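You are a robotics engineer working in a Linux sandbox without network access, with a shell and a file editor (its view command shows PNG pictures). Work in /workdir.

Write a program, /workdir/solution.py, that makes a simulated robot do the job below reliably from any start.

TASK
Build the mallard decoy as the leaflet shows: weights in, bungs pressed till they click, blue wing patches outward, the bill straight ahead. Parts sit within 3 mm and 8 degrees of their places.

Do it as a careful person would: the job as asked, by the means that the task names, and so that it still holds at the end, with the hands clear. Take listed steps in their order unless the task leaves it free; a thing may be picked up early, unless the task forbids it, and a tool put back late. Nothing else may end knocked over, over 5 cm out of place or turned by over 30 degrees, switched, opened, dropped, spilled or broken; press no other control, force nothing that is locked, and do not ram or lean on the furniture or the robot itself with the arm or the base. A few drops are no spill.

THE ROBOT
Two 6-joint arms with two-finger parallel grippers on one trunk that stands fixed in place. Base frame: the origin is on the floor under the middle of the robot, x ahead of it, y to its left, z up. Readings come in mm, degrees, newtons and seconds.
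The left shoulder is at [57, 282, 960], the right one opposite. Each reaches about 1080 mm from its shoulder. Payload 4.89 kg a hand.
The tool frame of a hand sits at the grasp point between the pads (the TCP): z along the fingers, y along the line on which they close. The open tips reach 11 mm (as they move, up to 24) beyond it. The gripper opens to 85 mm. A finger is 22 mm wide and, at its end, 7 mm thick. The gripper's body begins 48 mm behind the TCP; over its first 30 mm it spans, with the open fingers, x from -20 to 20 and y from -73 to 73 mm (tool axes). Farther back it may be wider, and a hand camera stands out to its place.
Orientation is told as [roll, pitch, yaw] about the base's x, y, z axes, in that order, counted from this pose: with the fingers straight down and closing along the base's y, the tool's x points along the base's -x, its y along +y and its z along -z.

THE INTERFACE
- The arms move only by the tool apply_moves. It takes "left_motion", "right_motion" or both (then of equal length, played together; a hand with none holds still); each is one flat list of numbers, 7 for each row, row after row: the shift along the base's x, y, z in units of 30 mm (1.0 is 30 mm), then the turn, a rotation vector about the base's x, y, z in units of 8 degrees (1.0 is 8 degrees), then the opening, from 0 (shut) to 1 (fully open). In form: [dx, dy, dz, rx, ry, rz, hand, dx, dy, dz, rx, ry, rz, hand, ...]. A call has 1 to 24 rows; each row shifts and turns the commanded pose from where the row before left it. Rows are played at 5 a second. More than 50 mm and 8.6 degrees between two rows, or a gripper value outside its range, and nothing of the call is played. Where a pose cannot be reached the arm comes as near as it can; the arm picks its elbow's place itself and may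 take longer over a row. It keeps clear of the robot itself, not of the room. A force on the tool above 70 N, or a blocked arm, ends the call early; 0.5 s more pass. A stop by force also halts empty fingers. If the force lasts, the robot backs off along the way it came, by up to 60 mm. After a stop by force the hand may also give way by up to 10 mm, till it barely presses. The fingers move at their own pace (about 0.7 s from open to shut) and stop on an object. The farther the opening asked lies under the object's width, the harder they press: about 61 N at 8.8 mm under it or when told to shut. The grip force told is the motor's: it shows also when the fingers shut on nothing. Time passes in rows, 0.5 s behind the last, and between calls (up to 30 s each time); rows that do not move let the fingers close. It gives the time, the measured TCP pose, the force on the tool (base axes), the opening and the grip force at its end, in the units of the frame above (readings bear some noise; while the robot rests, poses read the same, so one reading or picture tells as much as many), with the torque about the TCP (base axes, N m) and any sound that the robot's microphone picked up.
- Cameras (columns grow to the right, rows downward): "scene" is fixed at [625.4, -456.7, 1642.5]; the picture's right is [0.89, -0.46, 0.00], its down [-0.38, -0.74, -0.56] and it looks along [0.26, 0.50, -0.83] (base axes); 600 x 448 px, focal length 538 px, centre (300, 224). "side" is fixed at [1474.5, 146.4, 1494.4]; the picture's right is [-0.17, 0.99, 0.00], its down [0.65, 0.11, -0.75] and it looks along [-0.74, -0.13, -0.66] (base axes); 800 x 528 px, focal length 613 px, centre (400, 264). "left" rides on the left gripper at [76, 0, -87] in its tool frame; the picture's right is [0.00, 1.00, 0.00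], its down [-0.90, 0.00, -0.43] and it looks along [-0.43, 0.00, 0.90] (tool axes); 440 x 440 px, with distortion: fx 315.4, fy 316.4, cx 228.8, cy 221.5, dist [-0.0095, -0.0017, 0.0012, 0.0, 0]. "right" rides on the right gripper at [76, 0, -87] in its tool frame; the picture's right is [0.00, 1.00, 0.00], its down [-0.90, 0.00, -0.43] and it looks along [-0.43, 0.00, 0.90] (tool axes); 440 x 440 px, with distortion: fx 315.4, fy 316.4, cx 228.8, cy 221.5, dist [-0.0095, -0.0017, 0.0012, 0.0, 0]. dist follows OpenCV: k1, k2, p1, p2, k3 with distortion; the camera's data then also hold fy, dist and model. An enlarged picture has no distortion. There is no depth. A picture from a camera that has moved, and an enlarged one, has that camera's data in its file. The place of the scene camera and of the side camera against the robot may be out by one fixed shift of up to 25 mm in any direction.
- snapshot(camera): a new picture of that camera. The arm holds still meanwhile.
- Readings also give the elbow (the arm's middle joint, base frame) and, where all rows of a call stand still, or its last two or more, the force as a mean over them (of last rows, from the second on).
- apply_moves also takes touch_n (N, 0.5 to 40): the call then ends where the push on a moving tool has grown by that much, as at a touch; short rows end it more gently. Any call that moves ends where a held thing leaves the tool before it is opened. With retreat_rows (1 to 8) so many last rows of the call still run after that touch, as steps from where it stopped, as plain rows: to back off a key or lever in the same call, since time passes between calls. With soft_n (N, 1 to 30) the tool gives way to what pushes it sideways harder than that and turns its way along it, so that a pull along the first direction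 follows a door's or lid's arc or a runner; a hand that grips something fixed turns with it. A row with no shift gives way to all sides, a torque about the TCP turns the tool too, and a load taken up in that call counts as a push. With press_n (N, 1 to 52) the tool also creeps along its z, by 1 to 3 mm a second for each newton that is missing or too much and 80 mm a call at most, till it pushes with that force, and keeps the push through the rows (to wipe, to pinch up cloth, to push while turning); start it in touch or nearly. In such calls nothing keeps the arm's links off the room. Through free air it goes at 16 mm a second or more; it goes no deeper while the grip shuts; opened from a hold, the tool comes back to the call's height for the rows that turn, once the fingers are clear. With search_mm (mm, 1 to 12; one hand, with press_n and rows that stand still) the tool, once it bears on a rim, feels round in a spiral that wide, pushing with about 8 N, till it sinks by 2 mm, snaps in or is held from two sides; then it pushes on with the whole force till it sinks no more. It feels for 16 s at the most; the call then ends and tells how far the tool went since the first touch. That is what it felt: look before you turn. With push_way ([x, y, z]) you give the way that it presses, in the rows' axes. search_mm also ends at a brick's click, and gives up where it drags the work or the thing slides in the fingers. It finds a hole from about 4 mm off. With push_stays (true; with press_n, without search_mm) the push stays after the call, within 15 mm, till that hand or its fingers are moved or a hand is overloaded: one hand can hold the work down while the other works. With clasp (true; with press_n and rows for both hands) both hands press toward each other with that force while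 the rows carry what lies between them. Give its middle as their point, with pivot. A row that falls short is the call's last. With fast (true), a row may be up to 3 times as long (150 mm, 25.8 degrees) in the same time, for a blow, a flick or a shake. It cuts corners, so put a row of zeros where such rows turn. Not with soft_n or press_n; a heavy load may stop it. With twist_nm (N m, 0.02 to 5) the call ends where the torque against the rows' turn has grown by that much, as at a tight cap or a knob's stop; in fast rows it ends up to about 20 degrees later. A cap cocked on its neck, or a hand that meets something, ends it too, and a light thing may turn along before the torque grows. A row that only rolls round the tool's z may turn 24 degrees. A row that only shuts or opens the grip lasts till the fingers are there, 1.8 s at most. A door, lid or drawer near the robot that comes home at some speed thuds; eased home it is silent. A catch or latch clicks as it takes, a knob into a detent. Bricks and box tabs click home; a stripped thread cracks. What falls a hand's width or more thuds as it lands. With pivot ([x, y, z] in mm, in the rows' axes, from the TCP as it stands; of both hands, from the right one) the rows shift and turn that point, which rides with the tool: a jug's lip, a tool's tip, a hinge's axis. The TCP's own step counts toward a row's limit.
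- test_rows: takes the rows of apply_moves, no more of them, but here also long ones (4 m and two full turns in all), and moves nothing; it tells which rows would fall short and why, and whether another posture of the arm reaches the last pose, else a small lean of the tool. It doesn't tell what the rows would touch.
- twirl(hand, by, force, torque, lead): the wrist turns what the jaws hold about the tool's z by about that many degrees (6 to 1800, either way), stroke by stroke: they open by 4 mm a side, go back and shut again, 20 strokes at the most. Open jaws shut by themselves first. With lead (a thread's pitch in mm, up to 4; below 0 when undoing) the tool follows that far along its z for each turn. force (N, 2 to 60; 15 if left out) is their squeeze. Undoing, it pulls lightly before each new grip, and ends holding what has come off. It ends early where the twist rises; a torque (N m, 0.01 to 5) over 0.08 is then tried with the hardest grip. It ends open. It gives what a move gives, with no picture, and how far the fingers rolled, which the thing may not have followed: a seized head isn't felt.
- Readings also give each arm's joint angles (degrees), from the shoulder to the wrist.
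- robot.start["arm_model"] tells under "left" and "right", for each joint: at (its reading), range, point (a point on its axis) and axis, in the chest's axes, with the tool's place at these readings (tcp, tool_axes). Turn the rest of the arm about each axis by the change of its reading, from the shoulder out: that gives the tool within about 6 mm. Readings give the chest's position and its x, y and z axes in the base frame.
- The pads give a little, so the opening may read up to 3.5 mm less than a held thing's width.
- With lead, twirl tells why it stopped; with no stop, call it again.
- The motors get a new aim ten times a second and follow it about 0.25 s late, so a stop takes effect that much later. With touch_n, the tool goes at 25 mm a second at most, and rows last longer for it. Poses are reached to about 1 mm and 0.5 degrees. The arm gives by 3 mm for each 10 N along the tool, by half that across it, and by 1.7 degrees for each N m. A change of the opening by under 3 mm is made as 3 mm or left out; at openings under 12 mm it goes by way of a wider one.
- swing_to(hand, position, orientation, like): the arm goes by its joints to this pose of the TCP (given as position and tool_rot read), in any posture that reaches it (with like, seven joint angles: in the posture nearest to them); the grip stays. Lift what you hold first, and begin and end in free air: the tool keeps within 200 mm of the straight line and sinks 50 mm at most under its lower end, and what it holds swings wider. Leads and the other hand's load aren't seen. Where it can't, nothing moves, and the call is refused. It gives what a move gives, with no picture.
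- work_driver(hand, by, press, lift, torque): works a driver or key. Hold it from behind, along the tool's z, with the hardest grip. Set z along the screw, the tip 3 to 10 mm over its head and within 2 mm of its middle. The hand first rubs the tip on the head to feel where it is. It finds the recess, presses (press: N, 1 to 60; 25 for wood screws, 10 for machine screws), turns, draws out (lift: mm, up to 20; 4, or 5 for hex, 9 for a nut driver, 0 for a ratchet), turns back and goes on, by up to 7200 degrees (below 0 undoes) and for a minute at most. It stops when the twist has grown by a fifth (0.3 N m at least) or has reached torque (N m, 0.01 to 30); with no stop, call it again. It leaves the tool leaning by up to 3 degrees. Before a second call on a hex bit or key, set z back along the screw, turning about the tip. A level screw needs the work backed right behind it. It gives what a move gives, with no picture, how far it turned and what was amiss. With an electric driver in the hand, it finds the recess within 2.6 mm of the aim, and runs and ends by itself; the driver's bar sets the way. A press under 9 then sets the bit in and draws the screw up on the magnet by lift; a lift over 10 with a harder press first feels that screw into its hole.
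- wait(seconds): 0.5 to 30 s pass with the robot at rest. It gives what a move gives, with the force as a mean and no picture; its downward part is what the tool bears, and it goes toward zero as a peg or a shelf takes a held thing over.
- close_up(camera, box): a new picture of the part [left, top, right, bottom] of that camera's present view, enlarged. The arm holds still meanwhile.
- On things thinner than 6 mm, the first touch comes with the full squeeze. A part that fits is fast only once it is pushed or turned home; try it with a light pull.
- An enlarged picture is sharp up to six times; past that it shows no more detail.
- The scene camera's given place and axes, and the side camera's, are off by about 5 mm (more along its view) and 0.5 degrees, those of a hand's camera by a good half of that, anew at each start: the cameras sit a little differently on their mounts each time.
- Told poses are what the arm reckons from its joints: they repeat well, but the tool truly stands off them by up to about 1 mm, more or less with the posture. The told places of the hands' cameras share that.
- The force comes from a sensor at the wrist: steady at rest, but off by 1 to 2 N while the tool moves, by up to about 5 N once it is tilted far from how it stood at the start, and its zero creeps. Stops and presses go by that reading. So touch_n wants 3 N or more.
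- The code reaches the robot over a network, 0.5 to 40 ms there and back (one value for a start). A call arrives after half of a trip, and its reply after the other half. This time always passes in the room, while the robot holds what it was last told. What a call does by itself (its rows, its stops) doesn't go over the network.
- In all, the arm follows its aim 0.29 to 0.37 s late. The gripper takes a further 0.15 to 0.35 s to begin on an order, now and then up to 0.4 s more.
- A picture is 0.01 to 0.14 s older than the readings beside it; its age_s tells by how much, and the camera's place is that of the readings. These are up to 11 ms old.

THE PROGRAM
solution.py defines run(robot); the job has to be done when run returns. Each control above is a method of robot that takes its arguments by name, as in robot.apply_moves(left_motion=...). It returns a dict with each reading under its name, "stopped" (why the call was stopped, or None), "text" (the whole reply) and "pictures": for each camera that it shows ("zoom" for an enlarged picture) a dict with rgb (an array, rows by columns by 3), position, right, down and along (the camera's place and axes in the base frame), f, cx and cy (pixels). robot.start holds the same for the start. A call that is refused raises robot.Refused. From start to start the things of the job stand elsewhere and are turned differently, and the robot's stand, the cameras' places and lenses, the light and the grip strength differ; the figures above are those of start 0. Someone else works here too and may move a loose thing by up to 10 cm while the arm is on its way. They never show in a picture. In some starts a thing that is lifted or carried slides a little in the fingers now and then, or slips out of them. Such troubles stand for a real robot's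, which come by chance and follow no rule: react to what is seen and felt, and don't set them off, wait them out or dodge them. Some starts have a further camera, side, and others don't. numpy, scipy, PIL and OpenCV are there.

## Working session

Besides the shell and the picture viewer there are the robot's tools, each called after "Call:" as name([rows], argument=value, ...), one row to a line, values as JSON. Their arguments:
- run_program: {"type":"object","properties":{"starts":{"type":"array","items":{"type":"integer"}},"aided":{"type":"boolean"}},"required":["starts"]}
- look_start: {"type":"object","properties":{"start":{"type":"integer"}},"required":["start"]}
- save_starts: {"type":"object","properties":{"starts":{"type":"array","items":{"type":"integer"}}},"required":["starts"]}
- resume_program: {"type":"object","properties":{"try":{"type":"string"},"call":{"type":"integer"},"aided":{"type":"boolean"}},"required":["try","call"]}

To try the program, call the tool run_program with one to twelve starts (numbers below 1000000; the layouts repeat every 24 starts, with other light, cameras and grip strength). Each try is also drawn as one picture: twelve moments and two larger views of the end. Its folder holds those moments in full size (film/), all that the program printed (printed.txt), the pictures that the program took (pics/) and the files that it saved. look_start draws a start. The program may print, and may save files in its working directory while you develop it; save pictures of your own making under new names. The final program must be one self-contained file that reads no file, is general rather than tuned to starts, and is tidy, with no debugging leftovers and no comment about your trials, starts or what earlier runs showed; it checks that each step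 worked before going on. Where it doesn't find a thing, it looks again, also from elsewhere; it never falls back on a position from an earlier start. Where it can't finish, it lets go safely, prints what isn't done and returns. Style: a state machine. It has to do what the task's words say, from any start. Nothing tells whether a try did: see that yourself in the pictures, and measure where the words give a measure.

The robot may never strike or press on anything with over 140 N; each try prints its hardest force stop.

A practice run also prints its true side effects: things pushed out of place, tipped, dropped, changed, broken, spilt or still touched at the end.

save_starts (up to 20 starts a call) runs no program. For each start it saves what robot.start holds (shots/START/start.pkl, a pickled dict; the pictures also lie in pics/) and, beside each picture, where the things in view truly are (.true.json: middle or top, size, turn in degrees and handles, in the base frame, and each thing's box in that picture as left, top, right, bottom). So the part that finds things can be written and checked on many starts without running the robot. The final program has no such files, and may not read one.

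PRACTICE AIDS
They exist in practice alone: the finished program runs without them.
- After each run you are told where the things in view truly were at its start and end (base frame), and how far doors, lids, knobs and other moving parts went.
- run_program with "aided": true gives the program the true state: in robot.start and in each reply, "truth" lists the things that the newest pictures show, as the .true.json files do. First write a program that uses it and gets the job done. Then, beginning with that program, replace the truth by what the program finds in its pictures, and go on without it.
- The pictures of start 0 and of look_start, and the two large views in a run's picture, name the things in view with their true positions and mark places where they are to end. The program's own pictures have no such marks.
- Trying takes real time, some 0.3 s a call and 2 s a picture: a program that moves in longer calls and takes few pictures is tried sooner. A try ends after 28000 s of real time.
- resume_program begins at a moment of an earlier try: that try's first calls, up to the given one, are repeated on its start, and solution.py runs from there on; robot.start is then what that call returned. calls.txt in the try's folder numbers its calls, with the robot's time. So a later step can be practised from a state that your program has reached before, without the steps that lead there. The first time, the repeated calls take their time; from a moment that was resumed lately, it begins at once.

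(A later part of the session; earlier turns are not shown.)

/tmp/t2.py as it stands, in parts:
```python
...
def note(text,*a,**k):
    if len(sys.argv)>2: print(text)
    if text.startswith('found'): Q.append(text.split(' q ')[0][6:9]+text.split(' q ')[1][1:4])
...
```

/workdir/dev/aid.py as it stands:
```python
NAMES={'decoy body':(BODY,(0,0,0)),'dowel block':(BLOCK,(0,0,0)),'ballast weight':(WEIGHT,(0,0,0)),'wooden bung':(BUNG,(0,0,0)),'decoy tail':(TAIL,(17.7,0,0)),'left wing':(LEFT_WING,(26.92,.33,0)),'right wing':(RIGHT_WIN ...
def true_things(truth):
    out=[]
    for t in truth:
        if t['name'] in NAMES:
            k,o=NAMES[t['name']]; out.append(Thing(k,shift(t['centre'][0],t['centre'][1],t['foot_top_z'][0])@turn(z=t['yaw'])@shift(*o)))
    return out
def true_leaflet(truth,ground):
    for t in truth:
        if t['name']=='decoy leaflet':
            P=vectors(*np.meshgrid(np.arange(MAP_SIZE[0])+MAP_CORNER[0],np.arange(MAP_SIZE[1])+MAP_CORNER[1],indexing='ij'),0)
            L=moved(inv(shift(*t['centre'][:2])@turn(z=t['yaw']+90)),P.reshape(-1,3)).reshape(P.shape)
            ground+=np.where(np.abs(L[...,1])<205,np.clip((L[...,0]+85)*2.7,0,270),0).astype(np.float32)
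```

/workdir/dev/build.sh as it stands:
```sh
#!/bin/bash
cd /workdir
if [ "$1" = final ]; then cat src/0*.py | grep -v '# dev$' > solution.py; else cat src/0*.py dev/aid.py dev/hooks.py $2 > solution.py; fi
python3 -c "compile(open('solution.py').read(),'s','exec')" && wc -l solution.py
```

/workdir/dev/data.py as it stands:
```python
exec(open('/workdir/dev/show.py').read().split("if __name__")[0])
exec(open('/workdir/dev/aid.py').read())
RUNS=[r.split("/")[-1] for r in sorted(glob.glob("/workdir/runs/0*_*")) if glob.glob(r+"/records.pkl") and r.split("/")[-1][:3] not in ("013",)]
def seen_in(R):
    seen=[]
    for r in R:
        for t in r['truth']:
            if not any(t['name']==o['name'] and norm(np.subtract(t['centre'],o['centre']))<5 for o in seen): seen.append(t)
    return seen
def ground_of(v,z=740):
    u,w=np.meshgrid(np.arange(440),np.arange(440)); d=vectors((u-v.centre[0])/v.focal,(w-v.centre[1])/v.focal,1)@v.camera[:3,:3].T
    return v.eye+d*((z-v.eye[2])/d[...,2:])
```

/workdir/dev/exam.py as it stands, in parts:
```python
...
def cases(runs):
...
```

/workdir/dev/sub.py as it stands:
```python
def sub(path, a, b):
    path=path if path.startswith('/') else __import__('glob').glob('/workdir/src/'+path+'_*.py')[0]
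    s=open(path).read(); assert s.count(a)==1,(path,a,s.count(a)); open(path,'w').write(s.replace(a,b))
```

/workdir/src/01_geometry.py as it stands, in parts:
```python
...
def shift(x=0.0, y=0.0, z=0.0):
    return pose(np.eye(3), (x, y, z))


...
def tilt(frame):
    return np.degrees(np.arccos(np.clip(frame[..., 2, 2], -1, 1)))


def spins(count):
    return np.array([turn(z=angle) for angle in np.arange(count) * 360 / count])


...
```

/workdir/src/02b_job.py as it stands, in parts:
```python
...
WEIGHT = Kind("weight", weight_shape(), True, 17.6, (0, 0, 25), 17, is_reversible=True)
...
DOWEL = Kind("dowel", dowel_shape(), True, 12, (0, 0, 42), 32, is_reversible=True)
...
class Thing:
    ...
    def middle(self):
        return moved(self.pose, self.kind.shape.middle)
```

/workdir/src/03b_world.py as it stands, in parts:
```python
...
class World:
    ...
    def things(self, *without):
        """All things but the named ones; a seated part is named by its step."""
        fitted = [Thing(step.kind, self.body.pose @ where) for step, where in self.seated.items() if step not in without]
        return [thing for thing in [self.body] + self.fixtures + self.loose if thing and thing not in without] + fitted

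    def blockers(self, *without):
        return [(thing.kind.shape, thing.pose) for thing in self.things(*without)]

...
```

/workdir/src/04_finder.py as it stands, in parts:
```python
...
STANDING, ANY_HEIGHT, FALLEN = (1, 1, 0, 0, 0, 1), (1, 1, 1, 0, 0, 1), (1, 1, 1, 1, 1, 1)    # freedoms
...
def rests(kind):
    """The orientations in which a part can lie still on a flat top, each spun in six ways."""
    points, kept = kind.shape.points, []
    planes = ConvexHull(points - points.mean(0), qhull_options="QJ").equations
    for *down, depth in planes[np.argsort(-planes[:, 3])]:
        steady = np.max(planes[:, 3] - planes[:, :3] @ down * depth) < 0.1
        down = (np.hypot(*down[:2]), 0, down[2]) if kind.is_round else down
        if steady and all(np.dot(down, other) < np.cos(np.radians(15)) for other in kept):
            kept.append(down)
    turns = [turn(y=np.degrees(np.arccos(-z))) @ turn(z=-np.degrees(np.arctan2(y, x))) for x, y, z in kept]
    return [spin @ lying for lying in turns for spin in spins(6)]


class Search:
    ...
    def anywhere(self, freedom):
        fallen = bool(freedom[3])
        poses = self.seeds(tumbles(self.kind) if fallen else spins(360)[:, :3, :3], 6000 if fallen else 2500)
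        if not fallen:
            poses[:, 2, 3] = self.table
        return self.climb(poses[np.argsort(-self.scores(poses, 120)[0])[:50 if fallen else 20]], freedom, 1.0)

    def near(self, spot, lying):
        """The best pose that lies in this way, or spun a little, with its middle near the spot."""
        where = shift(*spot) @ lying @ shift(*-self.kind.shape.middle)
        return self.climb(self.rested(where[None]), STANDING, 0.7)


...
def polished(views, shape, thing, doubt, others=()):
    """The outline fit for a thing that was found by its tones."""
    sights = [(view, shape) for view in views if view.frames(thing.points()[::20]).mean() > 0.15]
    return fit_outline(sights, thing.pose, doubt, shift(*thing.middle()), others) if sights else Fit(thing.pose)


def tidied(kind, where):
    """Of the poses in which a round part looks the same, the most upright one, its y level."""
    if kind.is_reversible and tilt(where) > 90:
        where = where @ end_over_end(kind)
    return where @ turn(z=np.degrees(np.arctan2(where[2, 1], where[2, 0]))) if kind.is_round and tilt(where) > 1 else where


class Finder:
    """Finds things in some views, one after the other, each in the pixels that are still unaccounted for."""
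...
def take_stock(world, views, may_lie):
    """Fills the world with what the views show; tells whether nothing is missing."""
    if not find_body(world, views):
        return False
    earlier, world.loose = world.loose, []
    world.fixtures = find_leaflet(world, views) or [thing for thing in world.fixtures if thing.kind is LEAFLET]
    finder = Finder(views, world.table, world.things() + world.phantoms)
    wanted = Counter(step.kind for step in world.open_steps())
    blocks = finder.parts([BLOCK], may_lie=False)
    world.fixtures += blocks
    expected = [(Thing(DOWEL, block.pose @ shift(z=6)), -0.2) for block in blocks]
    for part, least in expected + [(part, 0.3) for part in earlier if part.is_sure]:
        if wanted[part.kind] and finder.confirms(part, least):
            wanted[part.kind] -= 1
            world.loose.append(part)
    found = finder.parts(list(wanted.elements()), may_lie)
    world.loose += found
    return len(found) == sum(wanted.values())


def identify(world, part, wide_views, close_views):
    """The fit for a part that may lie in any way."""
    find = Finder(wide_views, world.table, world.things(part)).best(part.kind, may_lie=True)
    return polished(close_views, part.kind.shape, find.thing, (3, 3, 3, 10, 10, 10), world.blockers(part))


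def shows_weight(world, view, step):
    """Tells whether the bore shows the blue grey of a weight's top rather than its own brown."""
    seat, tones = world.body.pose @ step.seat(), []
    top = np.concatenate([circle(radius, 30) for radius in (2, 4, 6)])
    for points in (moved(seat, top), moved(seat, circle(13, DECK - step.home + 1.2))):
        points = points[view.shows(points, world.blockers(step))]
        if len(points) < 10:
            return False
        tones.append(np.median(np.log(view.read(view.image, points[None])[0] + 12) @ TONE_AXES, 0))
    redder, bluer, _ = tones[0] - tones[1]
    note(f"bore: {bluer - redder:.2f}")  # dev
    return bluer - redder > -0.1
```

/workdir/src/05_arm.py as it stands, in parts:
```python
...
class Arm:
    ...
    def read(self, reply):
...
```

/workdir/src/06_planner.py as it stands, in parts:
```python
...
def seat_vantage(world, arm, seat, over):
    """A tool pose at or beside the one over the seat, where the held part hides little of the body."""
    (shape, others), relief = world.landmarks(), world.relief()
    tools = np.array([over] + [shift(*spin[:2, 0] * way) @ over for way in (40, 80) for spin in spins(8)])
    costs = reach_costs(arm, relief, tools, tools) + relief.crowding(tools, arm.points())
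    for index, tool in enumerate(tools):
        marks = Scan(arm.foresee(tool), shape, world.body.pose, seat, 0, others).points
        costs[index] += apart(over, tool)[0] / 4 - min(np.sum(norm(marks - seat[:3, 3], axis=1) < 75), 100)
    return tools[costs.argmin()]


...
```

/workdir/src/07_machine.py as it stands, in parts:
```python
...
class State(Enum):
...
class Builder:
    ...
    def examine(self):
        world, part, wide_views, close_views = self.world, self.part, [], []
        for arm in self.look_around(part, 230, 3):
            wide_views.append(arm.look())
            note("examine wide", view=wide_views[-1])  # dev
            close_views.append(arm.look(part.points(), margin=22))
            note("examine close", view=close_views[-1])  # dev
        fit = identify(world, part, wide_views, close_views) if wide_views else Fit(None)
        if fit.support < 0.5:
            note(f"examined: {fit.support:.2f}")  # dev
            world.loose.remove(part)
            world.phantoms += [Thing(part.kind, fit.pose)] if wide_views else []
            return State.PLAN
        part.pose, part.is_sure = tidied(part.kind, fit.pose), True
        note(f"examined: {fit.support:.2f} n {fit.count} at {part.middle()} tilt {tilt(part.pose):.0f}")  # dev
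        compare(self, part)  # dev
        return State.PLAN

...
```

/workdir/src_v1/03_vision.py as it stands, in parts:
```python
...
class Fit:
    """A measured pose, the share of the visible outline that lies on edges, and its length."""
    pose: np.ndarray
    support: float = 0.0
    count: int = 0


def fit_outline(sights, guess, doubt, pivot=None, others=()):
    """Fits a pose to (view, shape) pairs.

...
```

```bash
cd /workdir; cat > /tmp/e.py <<'EOF'
exec(open('/workdir/dev/sub.py').read())
sub('04','each spun in six ways','each spun in eight ways')
sub('04','for spin in spins(6)]','for spin in spins(8)]')
sub('04','''    """The fit for a part that may lie in any way."""
    find = Finder(wide_views, world.table, world.things(part)).best(part.kind, may_lie=True)
    return polished(close_views, part.kind.shape, find.thing, (3, 3, 3, 10, 10, 10), world.blockers(part))
''','''    """Finds how a part lies; tells whether the views show it.  One that has been moved stays unsure."""
    search = Finder(wide_views, world.table, world.things(part)).search(part.kind)
    finds = [search.anywhere(freedom) for freedom in (STANDING, FALLEN, FALLEN, FALLEN)]
    best = max(finds, key=lambda find: find.score)
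    note(f"examined: q {best.quality:.2f} moved {norm(best.thing.middle() - part.middle()):.0f}")  # dev
    if best.quality < 0.3:
        return False
    if norm(best.thing.middle() - part.middle()) > 18:
        part.pose = best.thing.pose
        return True
    finds += [search.near(best.thing.middle(), lying) for lying in rests(part.kind)]
    fits = [polished(close_views, part.kind.shape, find.thing, (3, 3, 3, 10, 10, 10), world.blockers(part))
            for find in finds if find.score > 0.45 * best.score]
    fit = max(fits, key=lambda fit: fit.support * min(fit.count, 150))
    part.pose, part.is_sure = tidied(part.kind, fit.pose), fit.support > 0.5
    note(f"examined: {fit.support:.2f} n {fit.count} at {part.middle()} tilt {tilt(part.pose):.0f}")  # dev
    return part.is_sure
''')
sub('07','''        fit = identify(world, part, wide_views, close_views) if wide_views else Fit(None)
        if fit.support < 0.5:
            note(f"examined: {fit.support:.2f}")  # dev
            world.loose.remove(part)
            world.phantoms += [Thing(part.kind, fit.pose)] if wide_views else []
            return State.PLAN
        part.pose, part.is_sure = tidied(part.kind, fit.pose), True
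        note(f"examined: {fit.support:.2f} n {fit.count} at {part.middle()} tilt {tilt(part.pose):.0f}")  # dev
''','''        if not (wide_views and identify(world, part, wide_views, close_views)):
            world.loose.remove(part)
            world.phantoms.append(part)
''')
EOF
python3 /tmp/e.py; grep -n -E "^==|plan |carry |INJECT|examined|TRUTH bung|!!|~~" runs/019_start50/log.txt | sed -n '/SURVEY bung/,/PLAN tail/p' | cut -c1-200 | head -60; echo; grep -n -E "^==|plan |carry |INJECT|examined|fetch|found|!!|~~" runs/019_start49/log.txt | sed -n '/FETCH dowel/,/FETCH ring/p' | cut -c1-200 | head -50
```

```text
181:== SURVEY bung   [call 166 t 363.3 cpu 69]
195:== PLAN bung   [call 186 t 406.8 cpu 76]
196:== EXAMINE bung   [call 186 t 406.8 cpu 76]
204:    examined: 0.82 n 672 at [845.93 327.   749.27] tilt 179
205:    TRUTH bung d0 t180/179
206:== PLAN bung   [call 198 t 439.1 cpu 79]
207:    plan left Errand.SEAT cost 0.8 part [916.26 359.55 739.86   0.     0.    52.44] grip [-1.2   0.   35.41  0.   -5.    0.  ]
208:== FETCH bung   [call 198 t 439.1 cpu 83]
210:== GRASP bung   [call 200 t 448.4 cpu 83]
213:== CARRY bung   [call 203 t 454.9 cpu 83]
216:    carry Errand.SEAT cost 0.2
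217:== ALIGN bung   [call 205 t 460.7 cpu 83]
228:== SEAT bung   [call 208 t 462.7 cpu 84]
232:      ~~ heard: snap
236:== CHECK bung   [call 217 t 479.1 cpu 84]
239:== PLAN bung   [call 218 t 479.1 cpu 84]
240:== PLAN bung   [call 218 t 479.1 cpu 84]
241:    plan left Errand.HAND_OVER cost 32.4 part [ 846.02  327.09  758.78   66.61 -166.49    0.43] grip [  4.63   2.67  -7.84 -39.   145.55  10.45]
242:== FETCH bung   [call 218 t 479.1 cpu 87]
244:== GRASP bung   [call 220 t 486.1 cpu 88]
247:== CARRY bung   [call 223 t 492.8 cpu 88]
250:    carry Errand.HAND_OVER cost 28.0
251:== HAND_OVER bung   [call 224 t 492.8 cpu 89]
259:== CARRY bung   [call 239 t 524.8 cpu 89]
262:    carry Errand.SEAT cost 3.1
263:== ALIGN bung   [call 244 t 543.9 cpu 90]
274:== SEAT bung   [call 247 t 546.0 cpu 91]
278:      ~~ heard: snap
282:== CHECK bung   [call 256 t 562.3 cpu 91]
285:== PLAN bung   [call 257 t 562.3 cpu 91]
286:== PLAN bung   [call 257 t 562.3 cpu 91]
287:    plan left Errand.SEAT cost 0.5 part [ 790.66  365.92  739.88   -0.     -0.   -108.49] grip [ -2.5    0.01  23.54   0.     0.   180.  ]
288:== FETCH tail   [call 257 t 562.3 cpu 92]
290:== GRASP tail   [call 261 t 575.7 cpu 93]
293:== CARRY tail   [call 264 t 582.9 cpu 93]
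294:INJECT at [790.  368.8 814.2]
295:== RECOVER tail   [call 265 t 584.4 cpu 93]
296:== SURVEY tail   [call 266 t 586.2 cpu 93]
310:== PLAN tail   [call 285 t 626.0 cpu 101]

429:== FETCH dowel   [call 347 t 770.0 cpu 110]
430:    #135 fetch: 0.96 n 254 [-0.1  -0.86  0.26  0.03  0.02  0.  ]
431:== GRASP dowel   [call 350 t 777.4 cpu 110]
434:== CARRY dowel   [call 353 t 783.9 cpu 110]
435:      ~~ heard: thud
436:INJECT at [ 751.3 -270.9  915.6]
437:== RECOVER dowel   [call 354 t 786.1 cpu 111]
438:== SURVEY dowel   [call 355 t 787.9 cpu 111]
447:    body found q 0.78 support 0.80 n 1697 at [ 911.51 -125.4   740.74   -0.      0.    -98.12] from [ 910.94 -125.87  740.57   -0.     -0.    -97.73]
449:    found dowel block q 0.65 s 4917 at [ 739.32 -274.    750.57] tilt 0 True
451:== PLAN dowel   [call 375 t 830.9 cpu 118]
452:    plan right Errand.SEAT cost 0.2 part [ 739.32 -274.    746.57   -0.     -0.   -143.37] grip [-0.    0.   56.81  0.    0.    0.  ]
453:== FETCH dowel   [call 375 t 830.9 cpu 118]
454:    #144 fetch: 0.47 n 255 [-7.02 -2.56 -0.13 -0.01 -0.    0.  ]
455:== PLAN dowel   [call 380 t 852.2 cpu 118]
456:== EXAMINE dowel   [call 380 t 852.2 cpu 118]
464:    examined: 0.94 n 694 at [ 749.93 -265.94  766.49] tilt 90
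466:== PLAN dowel   [call 389 t 863.6 cpu 121]
467:    plan right Errand.SET_DOWN cost 17.4 part [ 772.17 -254.51  766.38   21.26  -87.91   21.35] grip [18.86 -0.03 31.23  0.   45.    0.  ]
468:== FETCH dowel   [call 389 t 863.6 cpu 127]
469:    #151 fetch: 0.90 n 277 [-0.13  0.02  0.39 -0.04 -0.   -0.  ]
470:== GRASP dowel   [call 391 t 876.3 cpu 128]
473:== CARRY dowel   [call 394 t 883.2 cpu 128]
476:    carry Errand.SET_DOWN cost 11.1
477:== SET_DOWN dowel   [call 395 t 883.2 cpu 128]
481:== PLAN dowel   [call 402 t 898.1 cpu 128]
482:    plan right Errand.SEAT cost 0.2 part [769.54   0.31 740.57   0.     0.   119.97] grip [-0.    0.   56.81  0.    0.    0.  ]
483:== FETCH dowel   [call 402 t 898.1 cpu 129]
484:    #154 fetch: 1.00 n 344 [ 0.47 -0.06 -0.52 -0.04 -0.22  0.  ]
485:== GRASP dowel   [call 404 t 901.6 cpu 129]
488:== CARRY dowel   [call 407 t 908.1 cpu 129]
491:    carry Errand.SEAT cost 0.0
492:== ALIGN dowel   [call 410 t 914.9 cpu 129]
501:== SEAT dowel   [call 413 t 916.9 cpu 130]
508:== CHECK dowel   [call 422 t 933.3 cpu 130]
511:== PLAN dowel   [call 423 t 933.3 cpu 130]
512:== PLAN dowel   [call 423 t 933.3 cpu 130]
513:    plan right Errand.SEAT cost 0.2 part [692.51 -56.65 740.48   0.     0.   -48.93] grip [-0.    0.   24.72  0.    0.    0.  ]
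514:== FETCH ring   [call 423 t 933.3 cpu 131]
```

```bash
cd /workdir; cat > /tmp/e.py <<'EOF'
exec(open('/workdir/dev/sub.py').read())
s=open('/workdir/src/04_finder.py').read()
a=s.index('def identify('); b=s.index('def shows_weight')
s=s[:a]+'''def identify(world, part, wide_views, close_views):
    """Finds how a part lies; tells whether the views show it.  One that has been moved stays unsure."""
    search = Finder(wide_views, world.table, world.things(part)).search(part.kind)
    finds = [search.anywhere(freedom) for freedom in (STANDING, FALLEN, FALLEN, FALLEN)]
    best = max(finds, key=lambda find: find.score)
    elsewhere = norm(best.thing.middle() - part.middle()) > 18
    spot = (part if elsewhere else best.thing).middle()
    finds += [search.near(spot, lying) for lying in rests(part.kind)]
    guesses = [part] + [find.thing for find in finds
                        if find.quality > 0.3 and norm(find.thing.middle() - spot) < 25]
    fit = max((polished(close_views, part.kind.shape, guess, (3, 3, 3, 10, 10, 10), world.blockers(part))
               for guess in guesses), key=Fit.trust)
    note(f"examined: q {best.quality:.2f} moved {norm(best.thing.middle() - part.middle()):.0f} {fit.support:.2f} n {fit.count} at {Thing(part.kind, fit.pose).middle()} tilt {tilt(fit.pose):.0f} of {len(guesses)}")  # dev
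    if fit.trust() > 0.5:
        part.pose, part.is_sure = tidied(part.kind, fit.pose), True
    elif elsewhere and best.quality > 0.3:
        part.pose = best.thing.pose
    else:
        return False
    return True


'''+s[b:]
open('/workdir/src/04_finder.py','w').write(s)
sub('03','''    count: int = 0
''','''    count: int = 0

    def trust(self):
        return self.support * min(self.count / 150, 1)
''')
sub('04','''    expected = [(Thing(DOWEL, block.pose @ shift(z=6)), -0.2) for block in blocks]
''','''    expected = [(Thing(DOWEL, block.pose @ shift(z=6)), -0.2) for block in blocks
                if all(norm(phantom.middle() - block.middle()) > 35 for phantom in world.phantoms)]
''')
EOF
python3 /tmp/e.py; cat > /tmp/t9.py <<'EOF'
exec(open('/workdir/dev/exam.py').read())
VERBOSE=False
def note(text,*a,**k):
    global TXT; TXT=text
runs=[r for r in RUNS if r[:3] in sys.argv[2:]][int(sys.argv[1])::2]
for run,c,b,part,wide,close,t in cases(runs):
    if part.kind is WEIGHT and c>60: continue
    t0=time.process_time(); ok=identify(b.world,part,wide,close)
    print(run,c,part.kind.name,ok,part.is_sure,TXT[10:],"| true",t and (t['tilt'],f"d {norm(part.middle()-t['centre']):.1f}"),f"{time.process_time()-t0:.1f}s",flush=True)
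EOF
export OMP_NUM_THREADS=1; (python3 /tmp/t9.py 0 018 019 > /tmp/o0.txt 2>&1 &  python3 /tmp/t9.py 1 018 019 > /tmp/o1.txt 2>&1; wait); cat /tmp/o0.txt /tmp/o1.txt | sort | sed 's/at \[[^]]*\]//'
```

```text
018_start10 117 tail True False q 0.96 moved 89 0.00 n 531  tilt 0 of 1 | true (0, 'd 1.2') 4.5s
018_start10 147 tail True True q 0.96 moved 3 0.68 n 550  tilt 1 of 31 | true (0, 'd 1.1') 9.8s
018_start12 225 ring True True q 0.64 moved 1 0.72 n 939  tilt 141 of 12 | true (39, 'd 1.1') 7.4s
018_start12 282 head True True q 0.81 moved 2 0.78 n 659  tilt 18 of 39 | true (18, 'd 0.4') 22.4s
018_start12 314 head True True q 0.61 moved 5 0.81 n 658  tilt 18 of 40 | true (18, 'd 0.4') 23.4s
018_start12 346 head True True q 0.81 moved 1 0.78 n 655  tilt 18 of 41 | true (18, 'd 0.3') 23.5s
018_start16 132 tail True False q 0.95 moved 70 0.04 n 541  tilt 2 of 1 | true (0, 'd 1.4') 4.3s
018_start17 143 bung True True q 0.92 moved 69 0.91 n 1143  tilt 0 of 41 | true (0, 'd 0.5') 16.1s
018_start17 191 bung True True q 0.97 moved 68 0.98 n 1143  tilt 0 of 41 | true (0, 'd 0.6') 16.8s
018_start17 200 bung False False q 0.20 moved 185 0.05 n 702  tilt 123 of 1 | true (0, 'd 525.1') 4.0s
018_start17 248 bung True True q 0.93 moved 69 0.98 n 1140  tilt 0 of 41 | true (0, 'd 0.5') 16.6s
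018_start17 277 bung True True q 0.98 moved 68 0.99 n 1119  tilt 0 of 41 | true (0, 'd 0.4') 16.1s
018_start17 326 bung True True q 0.98 moved 68 0.97 n 1121  tilt 0 of 41 | true (0, 'd 0.4') 16.2s
018_start17 335 bung False False q 0.00 moved 160 0.10 n 693  tilt 127 of 1 | true (0, 'd 525.0') 3.7s
018_start17 367 bung True True q 0.98 moved 68 0.97 n 1121  tilt 0 of 41 | true (0, 'd 0.6') 16.1s
018_start17 416 bung True True q 0.96 moved 68 0.98 n 1121  tilt 0 of 41 | true (0, 'd 0.4') 15.9s
018_start17 464 bung True True q 0.98 moved 69 0.97 n 1122  tilt 0 of 41 | true (0, 'd 0.5') 16.4s
018_start17 93 bung False False q 0.18 moved 180 0.05 n 705  tilt 122 of 1 | true (0, 'd 528.7') 4.0s
018_start6 240 right wing True True q 0.91 moved 2 0.76 n 565  tilt 0 of 21 | true (0, 'd 0.8') 10.9s
018_start6 312 dowel True True q 0.96 moved 1 0.80 n 755  tilt 90 of 12 | true (90, 'd 0.5') 5.8s
018_start7 140 tail True False q 0.94 moved 65 0.13 n 561  tilt 12 of 1 | true (0, 'd 1.4') 4.4s
019_start48 218 bung True True q 0.73 moved 1 0.80 n 683  tilt 176 of 45 | true (180, 'd 1.1') 17.0s
019_start48 278 bung True True q 0.67 moved 1 0.86 n 672  tilt 180 of 45 | true (180, 'd 0.8') 18.3s
019_start48 374 tail True True q 0.75 moved 2 0.90 n 640  tilt 171 of 29 | true (171, 'd 0.3') 9.5s
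019_start48 444 tail True True q 0.76 moved 4 0.86 n 642  tilt 171 of 26 | true (171, 'd 0.5') 8.5s
019_start48 552 tail True True q 0.73 moved 4 0.85 n 639  tilt 171 of 29 | true (171, 'd 0.6') 9.4s
019_start49 149 bung True True q 0.77 moved 2 0.82 n 687  tilt 177 of 45 | true (180, 'd 1.1') 19.2s
019_start49 208 bung True True q 0.80 moved 1 0.78 n 1142  tilt 0 of 45 | true (0, 'd 1.0') 17.7s
019_start49 269 tail True True q 0.95 moved 2 0.81 n 575  tilt 0 of 20 | true (0, 'd 0.3') 8.3s
019_start49 380 dowel True True q 0.85 moved 14 0.95 n 695  tilt 90 of 12 | true (90, 'd 1.2') 5.8s
019_start49 466 head True True q 0.67 moved 3 0.90 n 671  tilt 18 of 36 | true (18, 'd 1.6') 22.4s
019_start49 535 head True True q 0.69 moved 2 0.90 n 668  tilt 18 of 37 | true (18, 'd 1.6') 22.3s
019_start49 604 head False False q 0.00 moved 70 0.16 n 855  tilt 121 of 1 | true (18, 'd 936.7') 7.9s
019_start49 634 head True True q 0.89 moved 6 0.88 n 644  tilt 18 of 38 | true (18, 'd 1.5') 22.4s
019_start49 663 head False False q 0.12 moved 35 0.16 n 856  tilt 122 of 1 | true (18, 'd 937.0') 7.9s
019_start50 186 bung True True q 0.78 moved 1 0.87 n 671  tilt 178 of 45 | true (180, 'd 0.3') 17.2s
019_start50 285 tail True True q 0.94 moved 2 0.78 n 554  tilt 1 of 29 | true (0, 'd 1.2') 9.7s
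019_start50 325 tail True True q 0.95 moved 1 0.81 n 559  tilt 1 of 26 | true (0, 'd 0.6') 8.9s
019_start50 339 tail True False q 0.95 moved 58 0.11 n 535  tilt 22 of 1 | true (0, 'd 0.7') 4.2s
019_start50 394 left wing True True q 0.89 moved 2 0.67 n 604  tilt 3 of 31 | true (0, 'd 1.3') 13.9s
019_start50 433 left wing True True q 0.64 moved 2 0.62 n 850  tilt 152 of 24 | true (154, 'd 0.7') 13.2s
019_start51 140 bung True True q 0.76 moved 5 0.93 n 918  tilt 69 of 44 | true (70, 'd 1.0') 18.0s
019_start51 208 bung True True q 0.91 moved 2 0.90 n 916  tilt 69 of 44 | true (70, 'd 1.1') 19.6s
019_start51 314 bung True True q 0.93 moved 4 0.92 n 1123  tilt 0 of 45 | true (0, 'd 0.9') 17.1s
019_start51 343 bung True True q 0.75 moved 4 0.91 n 1007  tilt 69 of 44 | true (70, 'd 1.1') 18.9s
019_start51 353 bung False False q 0.00 moved 193 0.07 n 741  tilt 123 of 1 | true (70, 'd 594.0') 4.0s
019_start53 184 bung True True q 0.77 moved 2 0.80 n 870  tilt 70 of 45 | true (70, 'd 1.3') 16.2s
019_start53 255 bung True True q 0.89 moved 1 0.78 n 1123  tilt 0 of 45 | true (0, 'd 1.1') 16.8s
019_start53 364 bung True True q 0.92 moved 1 0.78 n 1124  tilt 0 of 45 | true (0, 'd 0.8') 16.7s
019_start53 376 bung True True q 0.78 moved 5 0.89 n 790  tilt 70 of 45 | true (70, 'd 1.4') 16.9s
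019_start55 206 bung True True q 0.86 moved 3 0.71 n 1140  tilt 2 of 44 | true (1, 'd 0.4') 19.2s
019_start55 308 right wing True True q 0.76 moved 1 0.75 n 583  tilt 1 of 16 | true (0, 'd 1.5') 9.9s
019_start55 409 head True True q 0.77 moved 7 0.89 n 711  tilt 0 of 34 | true (0, 'd 1.4') 20.9s
019_start55 479 head True True q 0.78 moved 4 0.84 n 714  tilt 0 of 37 | true (0, 'd 1.2') 22.3s
019_start55 587 head True True q 0.74 moved 1 0.75 n 716  tilt 0 of 36 | true (0, 'd 1.4') 21.4s
019_start57 217 bung True True q 0.80 moved 1 0.88 n 974  tilt 70 of 45 | true (70, 'd 1.1') 17.7s
019_start57 286 bung True True q 0.89 moved 2 0.81 n 972  tilt 70 of 45 | true (70, 'd 0.8') 17.3s
019_start57 393 bung True True q 0.81 moved 0 0.90 n 973  tilt 69 of 45 | true (70, 'd 1.0') 17.0s
019_start58 203 bung True True q 0.67 moved 5 0.93 n 694  tilt 180 of 45 | true (180, 'd 0.5') 16.8s
019_start58 282 tail True True q 0.76 moved 4 0.80 n 651  tilt 171 of 31 | true (171, 'd 0.7') 9.6s
019_start58 352 tail True True q 0.80 moved 1 0.82 n 655  tilt 171 of 30 | true (171, 'd 0.7') 9.6s
019_start58 460 tail True True q 0.76 moved 4 0.83 n 660  tilt 171 of 30 | true (171, 'd 0.6') 9.9s
```

```bash
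cd /workdir; dev/build.sh dev dev/x3.py
```

```text
2329 solution.py
```

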